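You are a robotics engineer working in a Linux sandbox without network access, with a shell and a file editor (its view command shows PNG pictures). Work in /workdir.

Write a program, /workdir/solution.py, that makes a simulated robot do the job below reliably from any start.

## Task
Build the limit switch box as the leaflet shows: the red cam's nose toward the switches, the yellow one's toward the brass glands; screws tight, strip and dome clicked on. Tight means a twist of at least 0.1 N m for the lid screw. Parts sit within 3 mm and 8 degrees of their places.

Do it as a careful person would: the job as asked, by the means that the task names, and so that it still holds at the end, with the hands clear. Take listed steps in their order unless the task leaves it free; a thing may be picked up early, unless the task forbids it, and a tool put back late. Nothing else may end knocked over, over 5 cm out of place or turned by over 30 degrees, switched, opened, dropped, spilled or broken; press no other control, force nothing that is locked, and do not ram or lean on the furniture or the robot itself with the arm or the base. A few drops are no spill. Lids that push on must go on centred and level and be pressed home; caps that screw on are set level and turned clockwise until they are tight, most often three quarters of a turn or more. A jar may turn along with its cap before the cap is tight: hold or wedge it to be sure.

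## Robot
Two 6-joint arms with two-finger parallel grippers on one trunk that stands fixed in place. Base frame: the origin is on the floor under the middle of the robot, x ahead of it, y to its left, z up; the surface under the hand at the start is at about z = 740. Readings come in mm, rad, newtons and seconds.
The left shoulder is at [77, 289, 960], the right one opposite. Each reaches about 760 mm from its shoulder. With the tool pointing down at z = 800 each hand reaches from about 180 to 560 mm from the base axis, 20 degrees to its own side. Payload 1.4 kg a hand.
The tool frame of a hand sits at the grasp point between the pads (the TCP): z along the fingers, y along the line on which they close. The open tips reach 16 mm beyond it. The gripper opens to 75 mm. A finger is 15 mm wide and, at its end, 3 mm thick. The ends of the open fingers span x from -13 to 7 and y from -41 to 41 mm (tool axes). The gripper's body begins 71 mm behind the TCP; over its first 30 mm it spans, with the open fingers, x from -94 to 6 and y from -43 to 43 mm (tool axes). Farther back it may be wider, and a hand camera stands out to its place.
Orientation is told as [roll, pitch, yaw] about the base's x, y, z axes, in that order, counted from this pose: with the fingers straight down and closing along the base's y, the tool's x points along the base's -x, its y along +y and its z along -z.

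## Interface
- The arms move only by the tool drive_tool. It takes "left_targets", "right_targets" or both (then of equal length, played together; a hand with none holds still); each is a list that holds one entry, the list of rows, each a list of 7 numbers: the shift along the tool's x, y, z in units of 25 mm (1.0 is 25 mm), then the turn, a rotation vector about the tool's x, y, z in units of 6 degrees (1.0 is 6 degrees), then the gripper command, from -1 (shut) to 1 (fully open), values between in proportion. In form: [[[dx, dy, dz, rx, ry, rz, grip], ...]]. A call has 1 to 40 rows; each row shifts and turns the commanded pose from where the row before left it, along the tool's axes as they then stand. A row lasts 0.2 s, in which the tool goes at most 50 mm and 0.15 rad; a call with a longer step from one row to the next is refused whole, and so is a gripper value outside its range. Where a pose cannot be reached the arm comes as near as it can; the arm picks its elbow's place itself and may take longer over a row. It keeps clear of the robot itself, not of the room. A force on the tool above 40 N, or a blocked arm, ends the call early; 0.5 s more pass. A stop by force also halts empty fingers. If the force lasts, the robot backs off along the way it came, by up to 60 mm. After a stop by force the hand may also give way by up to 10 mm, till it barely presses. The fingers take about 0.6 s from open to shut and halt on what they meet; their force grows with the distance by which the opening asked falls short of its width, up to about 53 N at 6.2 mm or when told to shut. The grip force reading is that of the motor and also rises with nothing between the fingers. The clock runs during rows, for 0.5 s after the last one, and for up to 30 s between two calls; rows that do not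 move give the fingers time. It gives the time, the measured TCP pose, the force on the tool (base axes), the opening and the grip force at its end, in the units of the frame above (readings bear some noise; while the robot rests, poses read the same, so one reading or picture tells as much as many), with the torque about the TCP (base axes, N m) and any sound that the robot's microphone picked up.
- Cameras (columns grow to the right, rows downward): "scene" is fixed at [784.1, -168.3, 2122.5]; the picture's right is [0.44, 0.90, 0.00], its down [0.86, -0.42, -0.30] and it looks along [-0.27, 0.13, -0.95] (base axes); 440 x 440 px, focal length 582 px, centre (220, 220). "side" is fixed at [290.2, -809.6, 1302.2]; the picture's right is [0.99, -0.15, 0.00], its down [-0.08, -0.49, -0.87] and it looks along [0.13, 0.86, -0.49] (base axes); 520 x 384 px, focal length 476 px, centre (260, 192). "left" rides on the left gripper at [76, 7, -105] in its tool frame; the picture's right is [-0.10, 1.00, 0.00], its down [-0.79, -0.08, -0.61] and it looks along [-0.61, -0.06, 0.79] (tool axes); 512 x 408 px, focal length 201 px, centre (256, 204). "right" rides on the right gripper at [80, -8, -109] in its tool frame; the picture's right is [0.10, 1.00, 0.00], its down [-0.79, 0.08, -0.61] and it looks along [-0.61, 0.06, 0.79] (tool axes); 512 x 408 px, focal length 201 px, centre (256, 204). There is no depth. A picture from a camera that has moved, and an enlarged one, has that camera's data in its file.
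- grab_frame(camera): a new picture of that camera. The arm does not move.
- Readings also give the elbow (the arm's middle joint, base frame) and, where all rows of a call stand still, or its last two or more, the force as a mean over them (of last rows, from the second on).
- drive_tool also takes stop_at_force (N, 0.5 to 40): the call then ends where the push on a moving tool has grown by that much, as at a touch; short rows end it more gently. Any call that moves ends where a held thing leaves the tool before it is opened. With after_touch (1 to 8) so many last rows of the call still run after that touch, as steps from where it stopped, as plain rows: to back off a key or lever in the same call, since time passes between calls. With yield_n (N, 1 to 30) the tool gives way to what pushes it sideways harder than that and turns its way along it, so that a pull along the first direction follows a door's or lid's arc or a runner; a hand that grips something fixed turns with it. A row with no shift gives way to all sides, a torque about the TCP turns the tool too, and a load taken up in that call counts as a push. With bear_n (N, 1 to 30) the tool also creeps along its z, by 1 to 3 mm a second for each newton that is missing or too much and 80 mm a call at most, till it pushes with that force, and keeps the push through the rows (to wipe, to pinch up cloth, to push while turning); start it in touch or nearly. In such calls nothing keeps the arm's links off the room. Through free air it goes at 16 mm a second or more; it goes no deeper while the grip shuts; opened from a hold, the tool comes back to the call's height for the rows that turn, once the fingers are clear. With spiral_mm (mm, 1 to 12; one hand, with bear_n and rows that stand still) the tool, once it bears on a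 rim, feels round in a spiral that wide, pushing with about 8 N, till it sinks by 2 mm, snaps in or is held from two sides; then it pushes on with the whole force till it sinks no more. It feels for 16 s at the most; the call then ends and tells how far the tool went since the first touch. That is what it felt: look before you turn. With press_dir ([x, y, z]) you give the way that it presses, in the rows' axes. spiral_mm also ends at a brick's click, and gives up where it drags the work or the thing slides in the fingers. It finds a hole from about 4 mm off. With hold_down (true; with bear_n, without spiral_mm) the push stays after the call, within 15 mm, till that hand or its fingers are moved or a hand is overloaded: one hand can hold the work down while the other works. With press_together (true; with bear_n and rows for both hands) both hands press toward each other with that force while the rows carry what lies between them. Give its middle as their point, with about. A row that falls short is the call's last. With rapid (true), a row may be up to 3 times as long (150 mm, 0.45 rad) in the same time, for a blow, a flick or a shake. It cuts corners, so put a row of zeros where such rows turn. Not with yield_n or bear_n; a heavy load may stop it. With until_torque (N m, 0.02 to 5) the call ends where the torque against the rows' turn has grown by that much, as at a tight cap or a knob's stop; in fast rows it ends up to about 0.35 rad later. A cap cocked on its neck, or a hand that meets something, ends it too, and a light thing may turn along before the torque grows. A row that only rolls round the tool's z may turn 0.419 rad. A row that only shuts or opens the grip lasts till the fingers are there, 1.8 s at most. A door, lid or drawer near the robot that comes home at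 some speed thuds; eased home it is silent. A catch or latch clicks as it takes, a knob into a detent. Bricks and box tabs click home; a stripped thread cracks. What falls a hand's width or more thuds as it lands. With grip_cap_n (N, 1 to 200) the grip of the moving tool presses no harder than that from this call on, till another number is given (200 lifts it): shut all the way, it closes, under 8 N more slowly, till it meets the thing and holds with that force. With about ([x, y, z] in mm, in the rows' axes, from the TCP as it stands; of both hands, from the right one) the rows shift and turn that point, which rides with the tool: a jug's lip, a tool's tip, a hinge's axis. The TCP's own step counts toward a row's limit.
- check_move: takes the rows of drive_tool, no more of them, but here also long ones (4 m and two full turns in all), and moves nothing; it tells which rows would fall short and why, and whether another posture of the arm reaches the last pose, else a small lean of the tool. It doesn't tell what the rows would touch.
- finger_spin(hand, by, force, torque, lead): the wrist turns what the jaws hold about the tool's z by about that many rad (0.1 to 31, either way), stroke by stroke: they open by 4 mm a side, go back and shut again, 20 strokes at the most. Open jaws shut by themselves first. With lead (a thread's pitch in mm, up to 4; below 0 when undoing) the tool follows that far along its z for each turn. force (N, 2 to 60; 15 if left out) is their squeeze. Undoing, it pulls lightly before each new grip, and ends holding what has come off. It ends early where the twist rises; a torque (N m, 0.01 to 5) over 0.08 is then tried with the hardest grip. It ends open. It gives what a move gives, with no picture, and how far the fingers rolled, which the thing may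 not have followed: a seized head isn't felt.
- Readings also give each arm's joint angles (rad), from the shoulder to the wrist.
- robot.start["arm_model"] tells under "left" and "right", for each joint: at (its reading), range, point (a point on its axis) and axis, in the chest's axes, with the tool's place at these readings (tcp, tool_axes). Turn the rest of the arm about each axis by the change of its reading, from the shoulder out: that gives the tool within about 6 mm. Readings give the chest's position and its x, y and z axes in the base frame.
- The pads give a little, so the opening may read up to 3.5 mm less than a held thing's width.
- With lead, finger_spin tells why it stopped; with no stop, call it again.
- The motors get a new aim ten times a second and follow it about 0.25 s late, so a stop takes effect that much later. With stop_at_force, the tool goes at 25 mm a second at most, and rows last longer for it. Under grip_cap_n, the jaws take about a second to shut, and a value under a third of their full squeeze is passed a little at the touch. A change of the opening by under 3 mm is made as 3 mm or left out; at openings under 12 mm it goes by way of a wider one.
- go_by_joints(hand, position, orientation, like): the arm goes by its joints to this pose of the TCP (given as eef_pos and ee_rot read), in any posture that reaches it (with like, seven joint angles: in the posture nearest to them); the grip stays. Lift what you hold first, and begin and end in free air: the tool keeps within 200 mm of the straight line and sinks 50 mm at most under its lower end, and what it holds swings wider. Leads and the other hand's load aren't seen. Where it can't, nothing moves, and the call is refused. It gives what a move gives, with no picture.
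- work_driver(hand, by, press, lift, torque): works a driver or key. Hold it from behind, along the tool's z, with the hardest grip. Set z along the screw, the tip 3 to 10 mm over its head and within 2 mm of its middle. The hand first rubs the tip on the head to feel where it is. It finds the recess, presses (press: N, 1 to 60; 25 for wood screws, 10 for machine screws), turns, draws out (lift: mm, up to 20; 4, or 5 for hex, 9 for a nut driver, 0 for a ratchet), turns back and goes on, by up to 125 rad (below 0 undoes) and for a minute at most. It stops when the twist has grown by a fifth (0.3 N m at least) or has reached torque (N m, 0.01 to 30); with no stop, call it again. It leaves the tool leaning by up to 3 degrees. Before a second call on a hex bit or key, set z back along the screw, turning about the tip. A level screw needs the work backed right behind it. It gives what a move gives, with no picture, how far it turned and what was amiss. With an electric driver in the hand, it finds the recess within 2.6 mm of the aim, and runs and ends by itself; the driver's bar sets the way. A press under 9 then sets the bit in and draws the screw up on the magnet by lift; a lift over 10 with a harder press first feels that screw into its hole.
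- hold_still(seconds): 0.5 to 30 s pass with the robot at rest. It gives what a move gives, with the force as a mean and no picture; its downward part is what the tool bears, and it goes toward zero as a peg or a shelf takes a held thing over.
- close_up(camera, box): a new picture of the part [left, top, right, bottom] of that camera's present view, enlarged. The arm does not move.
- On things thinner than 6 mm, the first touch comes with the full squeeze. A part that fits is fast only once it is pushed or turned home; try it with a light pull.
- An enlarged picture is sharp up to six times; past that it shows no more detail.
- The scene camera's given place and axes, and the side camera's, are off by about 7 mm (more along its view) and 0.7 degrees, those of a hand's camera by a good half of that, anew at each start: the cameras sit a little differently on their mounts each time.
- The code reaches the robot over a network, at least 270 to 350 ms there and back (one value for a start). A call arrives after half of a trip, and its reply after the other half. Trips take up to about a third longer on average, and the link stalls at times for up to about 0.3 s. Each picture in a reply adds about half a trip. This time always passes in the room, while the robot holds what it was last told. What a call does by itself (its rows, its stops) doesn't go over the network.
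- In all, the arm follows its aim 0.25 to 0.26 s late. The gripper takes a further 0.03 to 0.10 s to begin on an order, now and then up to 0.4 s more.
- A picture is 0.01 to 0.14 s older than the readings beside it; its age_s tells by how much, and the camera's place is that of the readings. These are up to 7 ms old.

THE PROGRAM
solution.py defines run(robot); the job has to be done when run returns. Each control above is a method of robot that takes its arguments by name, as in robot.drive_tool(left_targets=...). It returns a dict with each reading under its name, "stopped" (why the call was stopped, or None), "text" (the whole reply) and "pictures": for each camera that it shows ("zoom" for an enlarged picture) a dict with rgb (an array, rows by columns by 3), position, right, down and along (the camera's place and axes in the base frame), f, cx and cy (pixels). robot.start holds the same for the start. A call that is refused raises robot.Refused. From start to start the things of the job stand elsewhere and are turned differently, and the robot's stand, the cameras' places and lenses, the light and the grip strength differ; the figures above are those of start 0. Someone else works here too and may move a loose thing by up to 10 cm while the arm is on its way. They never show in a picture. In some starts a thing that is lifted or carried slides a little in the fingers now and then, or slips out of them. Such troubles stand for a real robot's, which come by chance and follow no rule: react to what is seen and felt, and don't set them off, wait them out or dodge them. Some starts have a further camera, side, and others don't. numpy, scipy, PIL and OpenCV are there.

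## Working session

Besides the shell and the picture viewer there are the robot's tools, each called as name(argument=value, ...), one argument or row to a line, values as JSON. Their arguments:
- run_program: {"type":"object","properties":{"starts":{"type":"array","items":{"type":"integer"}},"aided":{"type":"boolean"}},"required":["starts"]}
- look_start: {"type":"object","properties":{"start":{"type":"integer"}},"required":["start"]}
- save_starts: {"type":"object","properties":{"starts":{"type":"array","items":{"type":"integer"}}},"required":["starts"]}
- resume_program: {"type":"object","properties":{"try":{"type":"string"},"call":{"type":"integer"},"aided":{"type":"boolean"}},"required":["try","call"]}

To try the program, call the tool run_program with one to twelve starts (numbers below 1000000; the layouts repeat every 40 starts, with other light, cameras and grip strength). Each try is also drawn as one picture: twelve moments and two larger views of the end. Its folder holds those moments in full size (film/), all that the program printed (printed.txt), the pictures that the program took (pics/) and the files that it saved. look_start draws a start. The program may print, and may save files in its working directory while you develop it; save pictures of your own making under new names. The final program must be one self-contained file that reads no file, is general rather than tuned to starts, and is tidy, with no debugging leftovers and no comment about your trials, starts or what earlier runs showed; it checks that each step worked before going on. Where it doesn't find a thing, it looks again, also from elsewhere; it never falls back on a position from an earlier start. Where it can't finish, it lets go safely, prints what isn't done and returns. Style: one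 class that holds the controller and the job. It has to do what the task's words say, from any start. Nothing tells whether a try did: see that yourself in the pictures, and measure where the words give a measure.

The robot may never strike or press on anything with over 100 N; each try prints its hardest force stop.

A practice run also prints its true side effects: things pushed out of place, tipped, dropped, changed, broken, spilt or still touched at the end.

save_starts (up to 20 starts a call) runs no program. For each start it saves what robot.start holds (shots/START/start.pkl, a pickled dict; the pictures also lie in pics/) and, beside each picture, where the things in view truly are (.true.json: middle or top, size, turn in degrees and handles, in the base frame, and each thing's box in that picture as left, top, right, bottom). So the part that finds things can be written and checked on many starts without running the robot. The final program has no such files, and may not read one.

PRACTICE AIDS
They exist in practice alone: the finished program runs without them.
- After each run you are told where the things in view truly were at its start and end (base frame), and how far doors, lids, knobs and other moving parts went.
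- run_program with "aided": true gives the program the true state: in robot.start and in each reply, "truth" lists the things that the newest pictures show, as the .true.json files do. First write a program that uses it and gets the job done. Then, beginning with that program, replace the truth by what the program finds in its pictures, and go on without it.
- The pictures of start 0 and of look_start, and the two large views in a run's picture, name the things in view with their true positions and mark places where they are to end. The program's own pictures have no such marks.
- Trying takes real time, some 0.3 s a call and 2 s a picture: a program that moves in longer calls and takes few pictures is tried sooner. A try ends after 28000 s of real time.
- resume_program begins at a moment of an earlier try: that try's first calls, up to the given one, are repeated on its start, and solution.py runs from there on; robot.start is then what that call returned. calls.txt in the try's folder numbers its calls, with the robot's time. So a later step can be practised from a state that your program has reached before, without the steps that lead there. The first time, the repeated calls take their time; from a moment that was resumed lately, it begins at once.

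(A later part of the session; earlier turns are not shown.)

```bash
cd /workdir; wc -l src/*; cat build.sh; ls dev | head -100; ls runs | tail -20
```

```text
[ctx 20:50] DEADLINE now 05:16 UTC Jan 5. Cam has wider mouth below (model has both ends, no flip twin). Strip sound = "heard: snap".
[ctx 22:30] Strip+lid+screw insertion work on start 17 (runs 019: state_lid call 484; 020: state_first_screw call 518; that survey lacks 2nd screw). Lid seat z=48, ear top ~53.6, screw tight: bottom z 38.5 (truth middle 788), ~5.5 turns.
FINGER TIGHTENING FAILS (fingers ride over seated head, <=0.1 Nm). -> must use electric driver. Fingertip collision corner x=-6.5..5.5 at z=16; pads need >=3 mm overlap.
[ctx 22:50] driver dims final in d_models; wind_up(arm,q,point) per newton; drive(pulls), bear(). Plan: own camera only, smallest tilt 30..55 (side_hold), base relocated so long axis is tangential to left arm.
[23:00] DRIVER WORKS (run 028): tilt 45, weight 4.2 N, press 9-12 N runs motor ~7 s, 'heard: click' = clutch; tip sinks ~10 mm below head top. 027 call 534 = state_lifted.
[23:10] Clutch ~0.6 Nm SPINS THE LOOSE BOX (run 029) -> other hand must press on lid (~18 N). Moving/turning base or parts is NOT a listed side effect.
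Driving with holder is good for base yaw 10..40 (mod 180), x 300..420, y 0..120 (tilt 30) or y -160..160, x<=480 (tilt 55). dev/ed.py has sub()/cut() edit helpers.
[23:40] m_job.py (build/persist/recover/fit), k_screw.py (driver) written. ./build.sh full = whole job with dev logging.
[01:55 Jan4] Screw upending: light grip by position (cap is quantised +25 N) + stroke on lid boss works. Sim is the bottleneck (1-2 s real per sim s): always run 12 starts.
[03:15 Jan4] applying fixes A-M after run 035 (nominal self-collision, taboo, line of sight, confirm from vantages, press ramp).
[04:00 Jan4] askew holds, site_trouble, dev/t_lay.py = offline plan test on all layouts. dev/full.py continues after failed steps (cap 2500 s).
[05:30 Jan4] 037 regression = mid-upper-arm ball vs guard (fixed). dev/t_dry.py K.. = whole job offline without perception (50 s each): RUN BEFORE EACH SIM RUN.
[Jan4] RUN 038: 9 of 12 built (69-79,86); failed 72 (driver), 73 (driver/leaflet not found), 86 (second screw, stow). src saved in bak/038
   384 src/a_geometry.py
   143 src/b_arm.py
   125 src/c_search.py
   214 src/d_models.py
    35 src/d_steps.py
   202 src/e_space.py
   153 src/e_tfind.py
   224 src/f_robot.py
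   114 src/g_sight.py
   137 src/h_survey.py
   206 src/i_plan.py
   271 src/j_handle.py
   105 src/k_screw.py
   139 src/m_job.py
  2452 total
#!/bin/bash
# build.sh [experiment]: dev build, or the final file with no argument
cd /workdir
if [ -z "$1" ]; then cat src/[a-y]_*.py | grep -v 'self\.note(' > solution.py; else cat src/[a-y]_*.py dev/tail.py dev/$1.py > solution.py; fi
python3 -c "import ast;ast.parse(open('/workdir/solution.py').read())"
P_beacon drum.pkl
P_cam.pkl
P_clear dome.pkl
P_lid screw.pkl
P_micro switch.pkl
P_switch box lid.pkl
P_switch spacer.pkl
P_terminal strip.pkl
X_beacon drum.pkl
X_cam.pkl
X_clear dome.pkl
X_lid screw.pkl
X_micro switch.pkl
X_switch box lid.pkl
X_switch spacer.pkl
X_terminal strip.pkl
__pycache__
base_P.pkl
base_P2.pkl
base_P3.pkl
base_P4.pkl
cal.py
cams.pkl
e_tmp.py
ed.py
exp1.py
exp2.py
exp3.py
exp4.py
exp5.py
exp6.py
exp7.py
exp8.py
fake.py
finger_P.pkl
fit_base.py
fit_base2.py
fit_big.py
fit_cam.py
fit_cam2.py
fit_dome.py
fit_driver.py
fit_finger.py
fit_parts.py
fit_screw.py
fit_sp.py
fit_strip.py
fit_tip.py
full.py
kin.pkl
kin1.py
kin2.py
kin3.py
kin4.py
kin5.pkl
kin5.py
lg.sh
lib.py
lib2.py
mh.sh
pm.py
pm0.py
res.py
resume.txt
t_a.py
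t_cal.py
t_chk.py
t_drv.py
t_dry.py
t_find.py
t_fr.py
t_fr2.py
t_fr3.py
t_guard.py
t_lay.py
t_leaf.py
t_none.py
t_plan.py
t_screw.py
t_screw2.py
t_screw3.py
t_seat.py
t_site.py
t_sp.py
t_turn.py
t_up.py
t_v.py
tail.py
viz.py
038_start69
038_start70
038_start71
038_start72
038_start73
038_start74
038_start75
038_start76
038_start77
038_start78
038_start79
038_start86
039_start0
039_start1
039_start5
039_start9
040_start39
040_start9
041_start39
041_start9
```

```bash
cd /workdir; cat src/d_steps.py src/f_robot.py
```

```text
# ---------------------------------------------------------------- the leaflet

def stage(kind_, at, turn=0, entry=0, clear=0, click=False):
    """A part's seat in the base's frame. entry is how far above it the part first meets its guides,
    clear is how far above it the part is free of the box."""
    return dict(kind=kind_, seat=pose(rot_z(turn), at), entry=entry, clear=max(entry, clear), click=click)


STEPS = {
    'lower switch': stage('switch', (-35, 0, 40), entry=30),
    'spacer': stage('spacer', (-35, 0, 50), entry=20),
    'upper switch': stage('switch', (-35, 0, 56), entry=14),
    'red cam': stage('red cam', (0, 0, 40), 180, entry=73),
    'yellow cam': stage('yellow cam', (0, 0, 56), -90, entry=57),
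    'strip': stage('strip', (35, 0, 39.8), entry=4.2, clear=13, click=True),
    'lid': stage('lid', (0, 0, 48), entry=21, clear=65),
    'first screw': stage('screw', (78, 0, 44), entry=9.6, clear=25),
    'second screw': stage('screw', (-78, 0, 44), entry=9.6, clear=25),
    'drum': stage('drum', (0, 0, 101.5), entry=11.5),
    'dome': stage('dome', (0, 0, 101), entry=24.5, click=True),
}
SCREWS = ('first screw', 'second screw')
INSIDE = tuple(STEPS)[:6]   # what the lid covers
THREAD = 5.5                # how far a screw sinks from its seat till it is tight
HEAD, RECESS = 16.5, 15.8   # the middle of its head and the bottom of its recess, from its tip
PINCH = 1.5                 # the squeeze in mm with which it can still be swung in the fingers
UPENDED = pose(rot_x(180), (HEAD + 11) * UP)    # its pose in the fingers once it points along them
LID_TOP = 91.0
HOLD_DOWN = 20.0            # the push on the lid that keeps the box from turning with the driver
# A screw that leans so far against the lid's boss has its head at this radius and height.
SWING = np.array([(-35, 22.8, 112), (-20, 25.9, 112), (0, 29.9, 112), (15, 33.8, 110), (30, 37.8, 107), (45, 40.7, 104),
                  (60, 42.8, 101), (78, 43.9, 96.7)])
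TRIES = 7                   # of one step, before the job is given up


class Assembler:
    """Builds the limit switch box with both arms, guided by the cameras on the hands."""

    def __init__(self, robot):
        self.robot, self.now = robot, robot.start
        chest, pictures = np.array(robot.start['chest position']), robot.start['pictures']
        self.arms = {hand: arm_geometry(robot.start['arm_model'][hand], chest) for hand in HANDS}
        self.lens = {hand: make_view(pictures[hand], camera_pose(pictures[hand])) for hand in HANDS}
        self.tints = {hand: table_tint(self.lens[hand]) for hand in HANDS}
        self.stated_mount = {hand: inverse(self.read(hand)) @ self.lens[hand]['camera'] for hand in HANDS}
        self.mount = dict(self.stated_mount)    # each camera's pose in the frame of its fingers
        self.aim = {hand: self.joints(hand) for hand in HANDS}  # where the joints are meant to be
        self.lead = dict.fromkeys(HANDS, np.zeros(6))           # how far beyond that the motors were told to go
        self.trim = dict.fromkeys(HANDS, np.zeros(6))           # the part of it that makes up for friction
        self.opening = dict.fromkeys(HANDS, WIDE)
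        self.things = {}                        # by name: kind, pose X, and whether it is part of the box yet
        self.load = None                        # what is carried: its hand, name, pose G in the hand and more
        self.unseen = ANYTHING                  # room that may hold things not yet found
        self.sightings = []                     # of the base, to learn the arms' errors from
        self.stations = {hand: [PARKED] for hand in HANDS}      # the postures of these sightings
        self.parked = set()
        self.berth = GUARD                      # what the robot's own guard has been found to keep between the arms
        self.tried = set()                      # parts that a hand has gone for
        self.mishaps = []                       # hands, and the poses at which they ran into trouble
        self.heard = ''                         # the replies to the last move
        self.dice = np.random.default_rng(0)

    # ------------------------------------------------------------ moving

    def read(self, hand):
        """The tool's pose as the motors read it."""
        roll, pitch, yaw = np.degrees(self.now[f'{hand}_ee_rot'])
        return pose(rot_z(yaw) @ rot_y(pitch) @ rot_x(roll) @ DOWN, self.now[f'{hand}_eef_pos'])

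    def joints(self, hand):
        return backward(self.arms[hand], self.read(hand))[0]

    def tool(self, hand):
        """Where the tool truly is."""
        return true_pose(self.arms[hand], self.read(hand))

    def width(self, hand):
        return self.now[f'{hand}_grip_width']

    def held(self, hand):
        return self.load if self.load and self.load['hand'] == hand else None

    def drive(self, hand, q, press=0.0, **options):
        """Drives through rows of motor angles, bearing the load and pressing down by so many N."""
        arm, load = self.arms[hand], self.held(hand)
        leads = self.trim[hand] + ((KINDS[load['kind']]['weight'] if load else 0) - press) * wind_up(arm, q)
        ramp = np.linspace(self.lead[hand], leads[0], int(np.abs(leads[0] - self.lead[hand]).max() / 0.015 + 1.7))
        path = forward(arm, np.vstack([self.aim[hand] + ramp, q + leads]))[0]
        rows = [np.round([*(step[:3, 3] / 25), *(np.degrees(rotvec(step)) / 6), self.opening[hand] / 37.5 - 1], 5).tolist()
                for step in inverse(path[:-1]) @ path[1:]]
        self.parked.discard(hand)
        self.heard = ''
        for first in range(0, len(rows), 40):
            self.now = self.robot.drive_tool(**{f'{hand}_targets': [rows[first:first + 40]]}, **options)
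            self.heard += self.now['text']
            cut_short = self.now['stopped'] or 'out of reach' in self.now['text']
            if cut_short:
                break
        self.aim[hand] = self.joints(hand) if cut_short else q[-1]
        self.lead[hand] = leads[-1] * (not self.now['stopped'])
        if 'meet the other arm' in self.heard:
            self.berth += max(self.arms_apart(hand, self.aim[hand][None])[0], 5)
        emptied = 'left the tool' in self.heard
        if load:
            self.things[load['name']]['X'] = self.tool(hand) @ load['G']
            self.move_box(self.things['base']['X'])
            if emptied or self.width(hand) < 0.4 * load['width']:
                self.load = None
                raise RuntimeError(f"the {load['name']} slipped out of the fingers")
        if cut_short and not (emptied and np.abs(self.aim[hand] - q[-1]).max() < 0.04):
            raise RuntimeError(f'the {hand} arm was stopped on its way')

    def glide(self, hand, goal, pace=10.0, sway=0.0, calm=0):
        """Moves the aim in a straight line, by pace mm a row and circling by sway mm.

        In calm rows more the circling dies away, which leaves each joint in the middle of its play.
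        """
        arm = self.arms[hand]
        here = true_pose(arm, forward(arm, self.aim[hand])[0])
        step = gap(here, goal)
        count = int(size(step, 200) / pace) + 1
        path = np.array([nudged(here, step * min((k + 1) / count, 1)) for k in range(count + calm + 1)])
        self.drive(hand, motor_joints(arm, shifted(path, circling(np.r_[np.full(count, sway), 2 * 0.85 ** np.arange(calm), 0])))[0])

    def reach(self, hand, goal, within=1.5, pace=10.0):
        """Glides through free air, and comes to rest at the goal."""
        for _ in range(3):
            self.glide(hand, goal, pace, calm=9)
            miss = size(gap(self.tool(hand), goal), 40)
            self.trim[hand] = np.clip(self.trim[hand] + 0.8 * (self.aim[hand] - self.joints(hand)), -0.02, 0.02)
            if miss < within:
                return
        if miss > within + 3:
            raise RuntimeError(f'the {hand} hand did not get where it should')

    def set_grip(self, hand, opening, **options):
        self.opening[hand] = min(opening, WIDE)
        self.stand_still(hand, 2, **options)
        if self.now['stopped']:
            self.stand_still(hand, 3)

    def stand_still(self, hand, count, **options):
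        self.drive(hand, np.tile(self.aim[hand], (count, 1)), **options)

    def press(self, hand, force):
        """Pushes straight down with this force, from where the tool stands."""
        q = self.joints(hand)
        self.aim[hand], self.lead[hand], self.trim[hand] = q, self.lead[hand] + self.aim[hand] - q, np.zeros(6)
        self.stand_still(hand, 3, press=force)

    def rub(self, hand, middle, radius):
        """Presses lightly, and spirals out from this pose of the tool and back."""
        path = shifted(np.tile(middle, (20, 1, 1)), circling(np.interp(range(20), [0, 3, 8, 18, 19], [1, 1, radius, 0.8, 0])))
        self.drive(hand, motor_joints(self.arms[hand], path)[0], press=2.0)

    def obstacles(self, but=()):
        if self.load:
            but = [*but, *(self.fitted() if self.load['name'] == 'base' else [self.load['name']])]
        return [(thing['X'], KINDS[thing['kind']]['blocks']) for name, thing in self.things.items() if name not in but]

    def arm_balls(self, hand, q, own):
        """Balls round hand and arm at these motor angles: as they truly lie, and as the robot's own guard takes them to lie."""
        X, links = link_balls(self.arms[hand], np.array([q + joint_errors(self.arms[hand], q), q]))
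        return np.concatenate([carried(X, own), links], -2)

    def with_load(self, hand, balls):
        load = self.held(hand)
        return np.vstack([carried(load['G'], filling(KINDS[load['kind']]['blocks'])), balls]) if load else balls

    def room(self, hand, q, own=None, but=()):
        """The arm's clearance at rows of motor angles.

        With own, the hand's balls for work among the things, only what has been seen counts.
        """
        if len(q) > BATCH:
            return np.concatenate([self.room(hand, half, own, but) for half in np.array_split(q, 2)])
        fixed = TRUNK
        if own is None:
            own, fixed = self.with_load(hand, hand_balls(self.width(hand))), np.vstack([TRUNK, self.unseen])
        true, guarded = self.arm_balls(hand, q, own)
        body = true[:, len(own) - len(GRIPPER):len(own) - 3]
        return np.min([clearance(true[:, :-1], [(np.eye(4), fixed), *self.obstacles(but)]),
                       clearance(guarded[:, :-1], [(np.eye(4), GUARDED)], 0), between(body, true[:, -7:]) + 25], 0)

    def arms_apart(self, hand, q):
        """The clearance between an arm at rows of motor angles and the other arm as it stands."""
        other = HANDS[hand == 'left']
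        balls = [self.arm_balls(arm, angles, self.with_load(arm, rough_hand(self.width(arm))))
                 for arm, angles in ((hand, q), (other, self.joints(other)[None]))]
        return between(*balls).min(0) - self.berth

    def route(self, hand, goal):
        """Motor angles that lead clear of everything to the goal, close together; or None."""
        arm, ends = self.arms[hand], np.array([self.aim[hand], goal])
        places = forward(arm, ends)[0][:, :3, 3]
        needs = [(measure, measure(hand, ends)) for measure in (self.room, self.arms_apart)]

        def length(step):
            return np.linalg.norm(step * [500, 500, 400, 250, 200, 130], axis=-1)

        def line(a, b, pitch):
            return np.linspace(a, b, int(length(b - a) / pitch) + 2)

        def spare(q):
            away = np.linalg.norm(forward(arm, q)[0][:, None, :3, 3] - places, axis=-1)
            return np.min([measure(hand, q) - np.minimum((rooms - 2 + 0.2 * away).min(1), MARGIN) for measure, rooms in needs], 0)

        raised = np.array([motor_joints(arm, shifted(true_pose(arm, forward(arm, end)[0]), lift * UP))[0]
                           for lift in (30, 70, 120, 180) for end in ends])
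        back = np.vstack([ends + lean * np.array([0, -1, 0.2, 0.8, 0, 0]) for lean in (0.15, 0.35, 0.6)])
        folded = np.array([(turn, lean, 1.5 - 0.5 * lean, 1.2 - 0.5 * lean, 0, end[5] / 2) for end in ends
                           for turn in np.linspace(*ends[:, 0], 3) for lean in (0, -0.3)])
        for strays in (0, 40, 150, 250):
            lifted = np.vstack([raised, back, folded[:strays]])
            share = self.dice.uniform(0, 1, (strays, 1))
            a, b = lifted[self.dice.integers(len(lifted), size=(2, strays))]
            nodes = np.vstack([lifted, a + share * (b - a) + self.dice.normal(0, 0.2, (strays, 6))])
            nodes = np.clip(nodes, arm['limits'][:, 0] + 0.06, arm['limits'][:, 1] - 0.06)
            nodes = nodes[(nodes[:, 2] > arm['bend'] + 0.35) & (spare(nodes) > 0)]
            way = shortest_way(np.vstack([ends, nodes]), length, lambda a, b: spare(line(a, b, 14)).min() > 0)
            if way is not None:
                return np.vstack([line(a, b, 7)[:-1] for a, b in zip(way, way[1:])] + [goal])
        return None

    def travel(self, hand, goal):
        """Goes to these motor angles, the slower the nearer to things. Tells whether there was a way."""
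        self.park(HANDS[hand == 'left'])
        return self.follow(hand, self.route(hand, goal))

    def go_to(self, hand, goal, alone=True):
        """Goes to this pose of the tool. Unless it is to work alone, the other arm stays where it is."""
        q, slack = motor_joints(self.arms[hand], goal)
        if slack < -0.03 or not (self.travel(hand, q) if alone else self.follow(hand, self.route(hand, q))):
            self.mishaps.append((hand, goal))
            raise RuntimeError(f'the {hand} arm found no way')

    def follow(self, hand, way):
        if way is None:
            return False
        X = forward(self.arms[hand], way)[0]
        steps = np.array([gap(a, b) for a, b in zip(X, X[1:])])
        pace = np.clip(self.room(hand, way[1:]), 10, 28 if self.held(hand) else 36)
        rows = np.cumsum(np.r_[0, np.maximum(np.linalg.norm(steps[:, :3], axis=1),
                                             np.linalg.norm(steps[:, 3:], axis=1) * 280) / pace + 1e-6])
        marks = np.linspace(0, rows[-1], int(rows[-1]) + 2)[1:]
        self.trim[hand] = np.zeros(6)
        self.drive(hand, np.array([np.interp(marks, rows, angles) for angles in way.T]).T)
        return True

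    def park(self, hand):
        """Takes an idle arm out to its own side."""
        if hand not in self.parked:
            goal = PARKED * [1 if hand == 'left' else -1, 1, 1, 1, 1, 1]
            if not self.follow(hand, self.route(hand, goal)):
                raise RuntimeError(f'no way to park the {hand} arm')
            self.parked.add(hand)
            self.berth = GUARD
```

```bash
cd /workdir; cat src/j_handle.py
```

```text
    # ------------------------------------------------------------ picking up and letting go

    def watch(self, hand, name, reach):
        """Takes a new look at a part that lies on the table, unless it is hidden."""
        thing = self.things[name]
        model = model_of(thing['kind'])
        view = self.facing(self.look(hand, apply(thing['X'], model['middle']), model['radius'] + reach + 4), [name])
        if in_sight(view, apply(thing['X'], model['point'][::len(model['point']) // 60])).mean() < 0.3:
            return
        X, _, firm = track(model, thing['X'], loosened(thing['firm'], 0.2 * reach, 0.1 * reach), view, reach)
        quality = judge(thing['kind'], X, [view])[0]
        self.note('watch', name, quality, np.degrees(np.linalg.norm(gap(thing['X'], X)[3:])), gap(thing['X'], X)[:3])
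        if quality < KINDS[thing['kind']]['least'] - 0.12:
            raise RuntimeError(f'the {name} is not where it was')
        thing.update(X=unspun(thing['kind'], X, thing['X']), firm=firm)

    def pick(self, name, plan):
        hand, thing = plan['hand'], self.things[name]
        thing['X'] = thing['X'] @ plan['twin']

        def short_by(rise):
            return drawn_back(thing['X'] @ plan['tool'], rise, name)

        self.go_to(hand, short_by(HOVER))
        self.set_grip(hand, WIDE if name == 'driver' else plan['width'] + 11)
        self.watch(hand, name, 12)
        if self.room(hand, motor_joints(self.arms[hand], short_by(6)[None])[0], GRIPPER, [name])[0] < -4:
            raise RuntimeError(f'there is no room for this grip on the {name}')
        for rise in (30, 9):
            self.reach(hand, short_by(rise), 3)
            self.watch(hand, name, 4)
        self.glide(hand, short_by(0), 3, calm=7)
        self.set_grip(hand, plan['width'] - PINCH if name in SCREWS and 'seat' in plan else 0, grip_cap_n=KINDS[thing['kind']]['squeeze'])
        self.note('grip', name, self.width(hand), plan['width'], self.now[f'{hand}_grip_force'], gap(self.tool(hand), short_by(0))[:3])
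        if not (3 if plan.get('askew') else plan['width'] - 4.5) < self.width(hand) < plan['width'] + 3:
            raise RuntimeError(f'the fingers missed the {name}')
        G, tool = inverse(plan['tool']), self.tool(hand)
        self.load = dict(hand=hand, name=name, kind=thing['kind'], home=thing['X'], host='base',
                         G=G, taken=G, slid=False, width=self.width(hand))
        gently, in_all = (70, 86) if name == 'driver' else (14, HOVER)
        self.glide(hand, shifted(tool, gently * upward(tool)), 4)
        self.glide(hand, shifted(tool, in_all * upward(tool)), 15)
        self.note('sag', gap(shifted(tool, in_all * UP), self.tool(hand)) * [1, 1, 1, 57, 57, 57], self.now[f'{hand}_ft_force'])
        self.watch_load()
        if not (self.load['seen'] or plan.get('askew')):
            self.put_down(self.load['home'])
            raise RuntimeError(f'the {name} is not seen in the fingers')

    def watch_load(self):
        """Sees how the load sits in the fingers: as it was taken, or else as it has slid. Returns the views."""
        hand, name, kind_ = (self.load[key] for key in ('hand', 'name', 'kind'))
        model = model_of(kind_)
        spots = [(90 * UP, 80), (5 * UP, 24)] if name == 'driver' else [(model['middle'], model['radius'] + 12)]
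        views = [self.look(hand, apply(self.things[name]['X'], point), radius) for point, radius in spots]
        seen, tool = [self.facing(view, [name]) for view in views], views[0]['tool']
        sunk = kind_ in ('screw', 'driver') and not in_sight(seen[-1], apply(self.things[name]['X'], [2 * UP]))[0]
        if kind_ == 'screw' and not sunk:
            self.load['taken'] = swung_screw(self.load['taken'], seen[0])
        taken = tool @ self.load['taken']
        grasp = tool[:3, :3], apply(tool, 10 * UP) - taken[:3, 3]
        held = best_fit(model, [taken], seen, 2, model['fine'], (taken, firmness([1, 0.5, 1], [1.2, 3, 1.2], *grasp)), 2)[0]
        swung = [tool @ pose(rot_y(turn), 10 * UP) @ pose(at=-10 * UP) @ self.load['taken']
                 for turn in np.arange(-4, 5) * min(6, 250 / model['radius'])]
        slid = best_fit(model, [held, *search(model, swung, seen[0], 9 + 0.07 * model['radius'], 2)], seen,
                        min(0.2 * model['radius'], 6), model['fine'], (taken, firmness([5, 0.7, 5], [2, 12, 2], *grasp)), 3)[0]
        quality, other = (judge(kind_, X, seen)[0] for X in (held, slid))
        self.note('load', name, quality, other, gap(self.load['taken'], inverse(tool) @ held) * [1, 1, 1, 57, 57, 57])
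        if not sunk and other > max(quality + 0.07 * (model['radius'] < SMALL), KINDS[kind_]['least'] - 0.1):
            self.note('SLID', gap(self.load['taken'], inverse(tool) @ slid) * [1, 1, 1, 57, 57, 57])
            quality, held = other, slid
            self.load.update(taken=inverse(tool) @ slid, slid=self.load['slid'] or size(gap(taken, slid), 30) > 2.5)
        self.load['seen'] = quality > KINDS[kind_]['least'] - 0.2
        if self.load['seen']:
            self.load['G'], self.things[name]['X'] = inverse(tool) @ held, held
        return views

    def let_go(self, rise):
        """Opens the fingers a little, and draws them back from the load."""
        hand, name, self.load = self.load['hand'], self.load['name'], None
        self.set_grip(hand, WIDE if name == 'driver' else self.width(hand) + 8)
        tool = self.tool(hand)
        self.glide(hand, drawn_back(tool, 14, name), 4)
        self.glide(hand, drawn_back(tool, rise, name), 15)

    def put_down(self, put):
        """Sets the load down at this pose."""
        hand = self.load['hand']
        self.go_to(hand, shifted(put @ inverse(self.load['G']), HOVER * UP))
        self.watch_load()
        tool = put @ inverse(self.load['G'])
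        self.reach(hand, shifted(tool, 8 * UP))
        for height in range(5, -12, -3):
            self.glide(hand, shifted(tool, height * UP), 1, 1.2)
            self.note('lower', height, self.tool(hand)[2, 3] - tool[2, 3], self.now[f'{hand}_ft_force'])
            if self.tool(hand)[2, 3] - tool[2, 3] - height > 3:
                break
        self.glide(hand, shifted(self.tool(hand), -UP))
        self.let_go(HOVER)

    # ------------------------------------------------------------ fitting a part

    def fitted(self):
        return ['base', *(name for name, thing in self.things.items() if 'seat' in thing)]

    def move_box(self, X):
        self.things['base']['X'] = X
        for name in self.fitted()[1:]:
            self.things[name]['X'] = X @ self.things[name]['seat']

    def box(self):
        """The model of the box as far as it is built."""
        names = [name for name in self.fitted()[1:] if name not in INSIDE or 'lid' not in self.fitted()]
        return box_model(tuple((self.things[name]['kind'], *self.things[name]['seat'].ravel()) for name in names))

    def watch_box(self, hand, reach, *more):
        """Takes a new look at the box. Tells whether it is within reach of where it was, for all that the camera shows."""
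        before, model = self.things['base']['X'], self.box()
        views = [self.facing(view, self.fitted()) for view in (self.look(hand, apply(before, 55 * UP), 92 + reach), *more)]
        if len(visible_edges(model, before, views[0], 5000)[0]) < 100:
            return True
        prior = before, firmness(0.4 * reach, 0.15 * reach, about=55 * UP)
        X, score, H = best_fit(model, [before], views, reach, 0.25, prior, 3 if reach > 4 else 0)
        self.note('box', score, gap(before, X) * [1, 1, 1, 57, 57, 57], np.sqrt(np.diag(np.linalg.inv(H + prior[1])))[:3])
        if score > BOX_FITS:
            self.move_box(X)
        return score > BOX_FITS or reach < 12 and self.watch_box(hand, 12, *more)

    def find_box(self):
        """Looks for the box anew from high above, round where it was. Returns the hand that has found it."""
        def standing(X, place):
            return pose(rot_z(heading(X)), [*place[:2], TABLE])

        before, model = standing(self.things['base']['X'], self.things['base']['X'][:, 3]), self.box()
        for attempt in range(6):
            self.move_box(before)
            middle, wanted = apply(before, 50 * UP), unit([*self.dice.normal(0, 0.4, 2), -1])
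            hand = self.vantage(HANDS, middle, 300 + 15 * attempt, lambda along, q: -3 * along @ wanted, list(self.things))
            if hand:
                view, most = self.look(hand, middle, 210 + 20 * attempt), 50 if attempt < 2 else 180
                guesses = search(model, [before @ pose(rot_z(turn)) for turn in range(-most, most, 10)], view, 120 + 20 * attempt, 4)
                guesses = [standing(X, on_level(view, project(view, apply(X, 50 * UP)), TABLE + 50)) for X in guesses]
                X = best_fit(model, [before, *guesses], [view], 10, 0.8, (before, firmness([200, 200, 5], [4, 4, 360])), 3)[0]
                self.move_box(X)
                if self.watch_box(hand, 12):
                    return hand
        self.move_box(before)
        raise LookupError('the box was lost from sight')

    def offset(self, seat, reach=3):
        """Looks how far the load is from its seat: a shift and a turn, in the axes of what it goes into."""
        hand, name, host = (self.load[key] for key in ('hand', 'name', 'host'))
        views = self.watch_load()
        if host == 'base' and not self.watch_box(hand, reach, *views):
            raise RuntimeError('the box is not where it was')
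        off = gap(seat, inverse(self.things[host]['X']) @ self.things[name]['X'])
        self.note('OFFSET', off * [1, 1, 1, 57, 57, 57], self.now[f"{hand}_ft_force"])
        return off

    def over(self, seat, height):
        """The tool's pose at which the load is this high above its seat."""
        return self.things[self.load['host']]['X'] @ shifted(seat, height * UP) @ inverse(self.load['G'])

    def line_up(self, seat, height):
        for _ in range(3):
            self.reach(self.load['hand'], self.over(seat, height), 2)
            off = self.offset(seat)
            if np.hypot(*off[:2]) < 0.9 and np.linalg.norm(off[3:]) < np.radians(1.2):
                break

    def engage(self, seat, entry):
        """Lines the load up over the mouth of its guides and works it in. Returns its height over the seat."""
        hand, name = self.load['hand'], self.load['name']
        for radius in (1.8, 2.4, 3.2):
            self.line_up(seat, entry + 4)
            if self.load['slid'] and np.isinf(self.trouble(hand, self.over(seat, 1)[None], self.load['width'] + 7, [0], [name])[0]):
                raise RuntimeError(f'the {name} has slid too far in the fingers')
            aside = np.zeros(3)
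            for _ in range(3):
                self.glide(hand, self.over(shifted(seat, aside), entry - 1), 1, 1)
                self.rub(hand, self.over(shifted(seat, aside), entry - 1), radius)
                off = self.offset(seat)
                if off[2] < entry - 1.8:
                    return off[2]
                aside -= 0.8 * np.clip(off[:3] - [0, 0, entry - 0.5], -2, 2)
        raise RuntimeError(f'the {name} did not find its guides')

    def insert(self, seat, step):
        """Brings the load over its seat and down its guides."""
        hand, jams = self.load['hand'], 0
        self.go_to(hand, self.over(seat, step['clear'] + 30))
        self.offset(seat, 8)
        self.reach(hand, self.over(seat, step['clear'] + 10), 3)
        self.offset(seat)
        height = self.engage(seat, step['entry'])
        while height > 1.2:
            self.glide(hand, self.over(seat, max(height - 18, -3)), 1.6, 1.2 + 0.5 * jams)
            before, height = height, self.offset(seat)[2]
            if height > before - 1:
                if height < (6 if step['click'] else 4 if self.load['name'] in SCREWS else 2.2):
                    break
                jams += 1
                self.glide(hand, self.over(seat, height + 3), 3)
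                if jams > 3:
                    raise RuntimeError(f"the {self.load['name']} did not go down")
        if step['click']:
            self.press_home(seat)

    def press_home(self, seat):
        """Presses ever harder till the load clicks, then tries it with a light pull."""
        hand = self.load['hand']
        for force in (9, 15, 21, 27, 33):
            self.press(hand, force)
            self.note('press', force, self.now[f'{hand}_ft_force'])
            if 'heard:' in self.heard:
                break
        self.press(hand, 1)
        self.offset(seat)
        self.press(hand, -3)
        if self.offset(seat)[2] > 2:
            raise RuntimeError(f"the {self.load['name']} did not click home")

    def swing_screw(self, lean):
        """Strokes the held screw against the lid's boss, which swings it in the fingers to this lean."""
        hand, side = self.load['hand'], np.sign(lean - leaning(self.load['G']))
        first, last = -side * leaning(self.load['G']), -side * lean
        _, frame, hold = self.plan_swing(hand, self.load['G'], side)

        def at(slant, outward, upward=0):
            radius, height = (np.interp(slant, SWING[:, 0], SWING[:, column]) for column in (1, 2))
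            return self.things['base']['X'] @ frame @ shifted(hold, (radius + outward, 0, height + upward))

        self.go_to(hand, at(first, 7, 40))
        if not self.watch_box(hand, 8):
            raise RuntimeError('the box is not where it was')
        self.reach(hand, at(first, 7, 6), 2)
        self.watch_box(hand, 4)
        self.glide(hand, at(first, 4), 3)
        for slant in np.arange(first, max(last, 25), -15):
            self.glide(hand, at(slant, -6), 2)
        push = 2
        for _ in range(5):
            self.glide(hand, at(last, -push), 1.5)
            short = side * apply(inverse(self.tool(hand)), at(last, 0)[:3, 3])[0]
            self.note('push', push, short, apply(inverse(self.things['base']['X'] @ frame) @ self.tool(hand) @ self.load['G'], HEAD * UP), self.now[f'{hand}_ft_force'])
            if short < 0.6:
                break
            push += min(short + 0.5, 4)
        self.glide(hand, at(last, 8), 4)
        self.glide(hand, at(last, 8, 40))
        self.watch_load()
        self.note('UPEND', lean, leaning(self.load['G']), apply(self.load['G'], HEAD * UP))

    def confirm(self, hand, name, seat):
        """Looks whether a part sits in its seat, if need be from other sides. If so it is part of the box from now on."""
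        kind_, model = STEPS[name]['kind'], model_of(STEPS[name]['kind'])
        for attempt in range(3):
            middle, wanted = apply(self.things['base']['X'] @ seat, model['middle']), unit([*self.dice.normal(0, 0.8, 2), -1])
            if attempt:
                hand = self.vantage(HANDS, middle + 8 * UP, 200 + model['radius'], lambda along, q: -3 * along @ wanted,
                                    [name, *(set(self.fitted()) - {'lid'})]) or hand
            view = self.look(hand, middle, model['radius'] + 12)
            self.watch_box(hand, 6, view)
            X, seen = self.things['base']['X'] @ seat, [self.facing(view, [name])]
            Y = best_fit(model, [X], seen, 3, model['fine'], (X, firmness(1.5, 3)), 2)[0]
            quality = judge(kind_, Y, seen)[0]
            self.note('CONFIRM', name, quality, gap(X, Y) * [1, 1, 1, 57, 57, 57])
            if quality > KINDS[kind_]['least'] + 0.1 and size(gap(X, Y), 20) < 2.8 + 0.012 * model['radius']:
                self.things[name].update(X=X, seat=seat)
                return True
        return False
```

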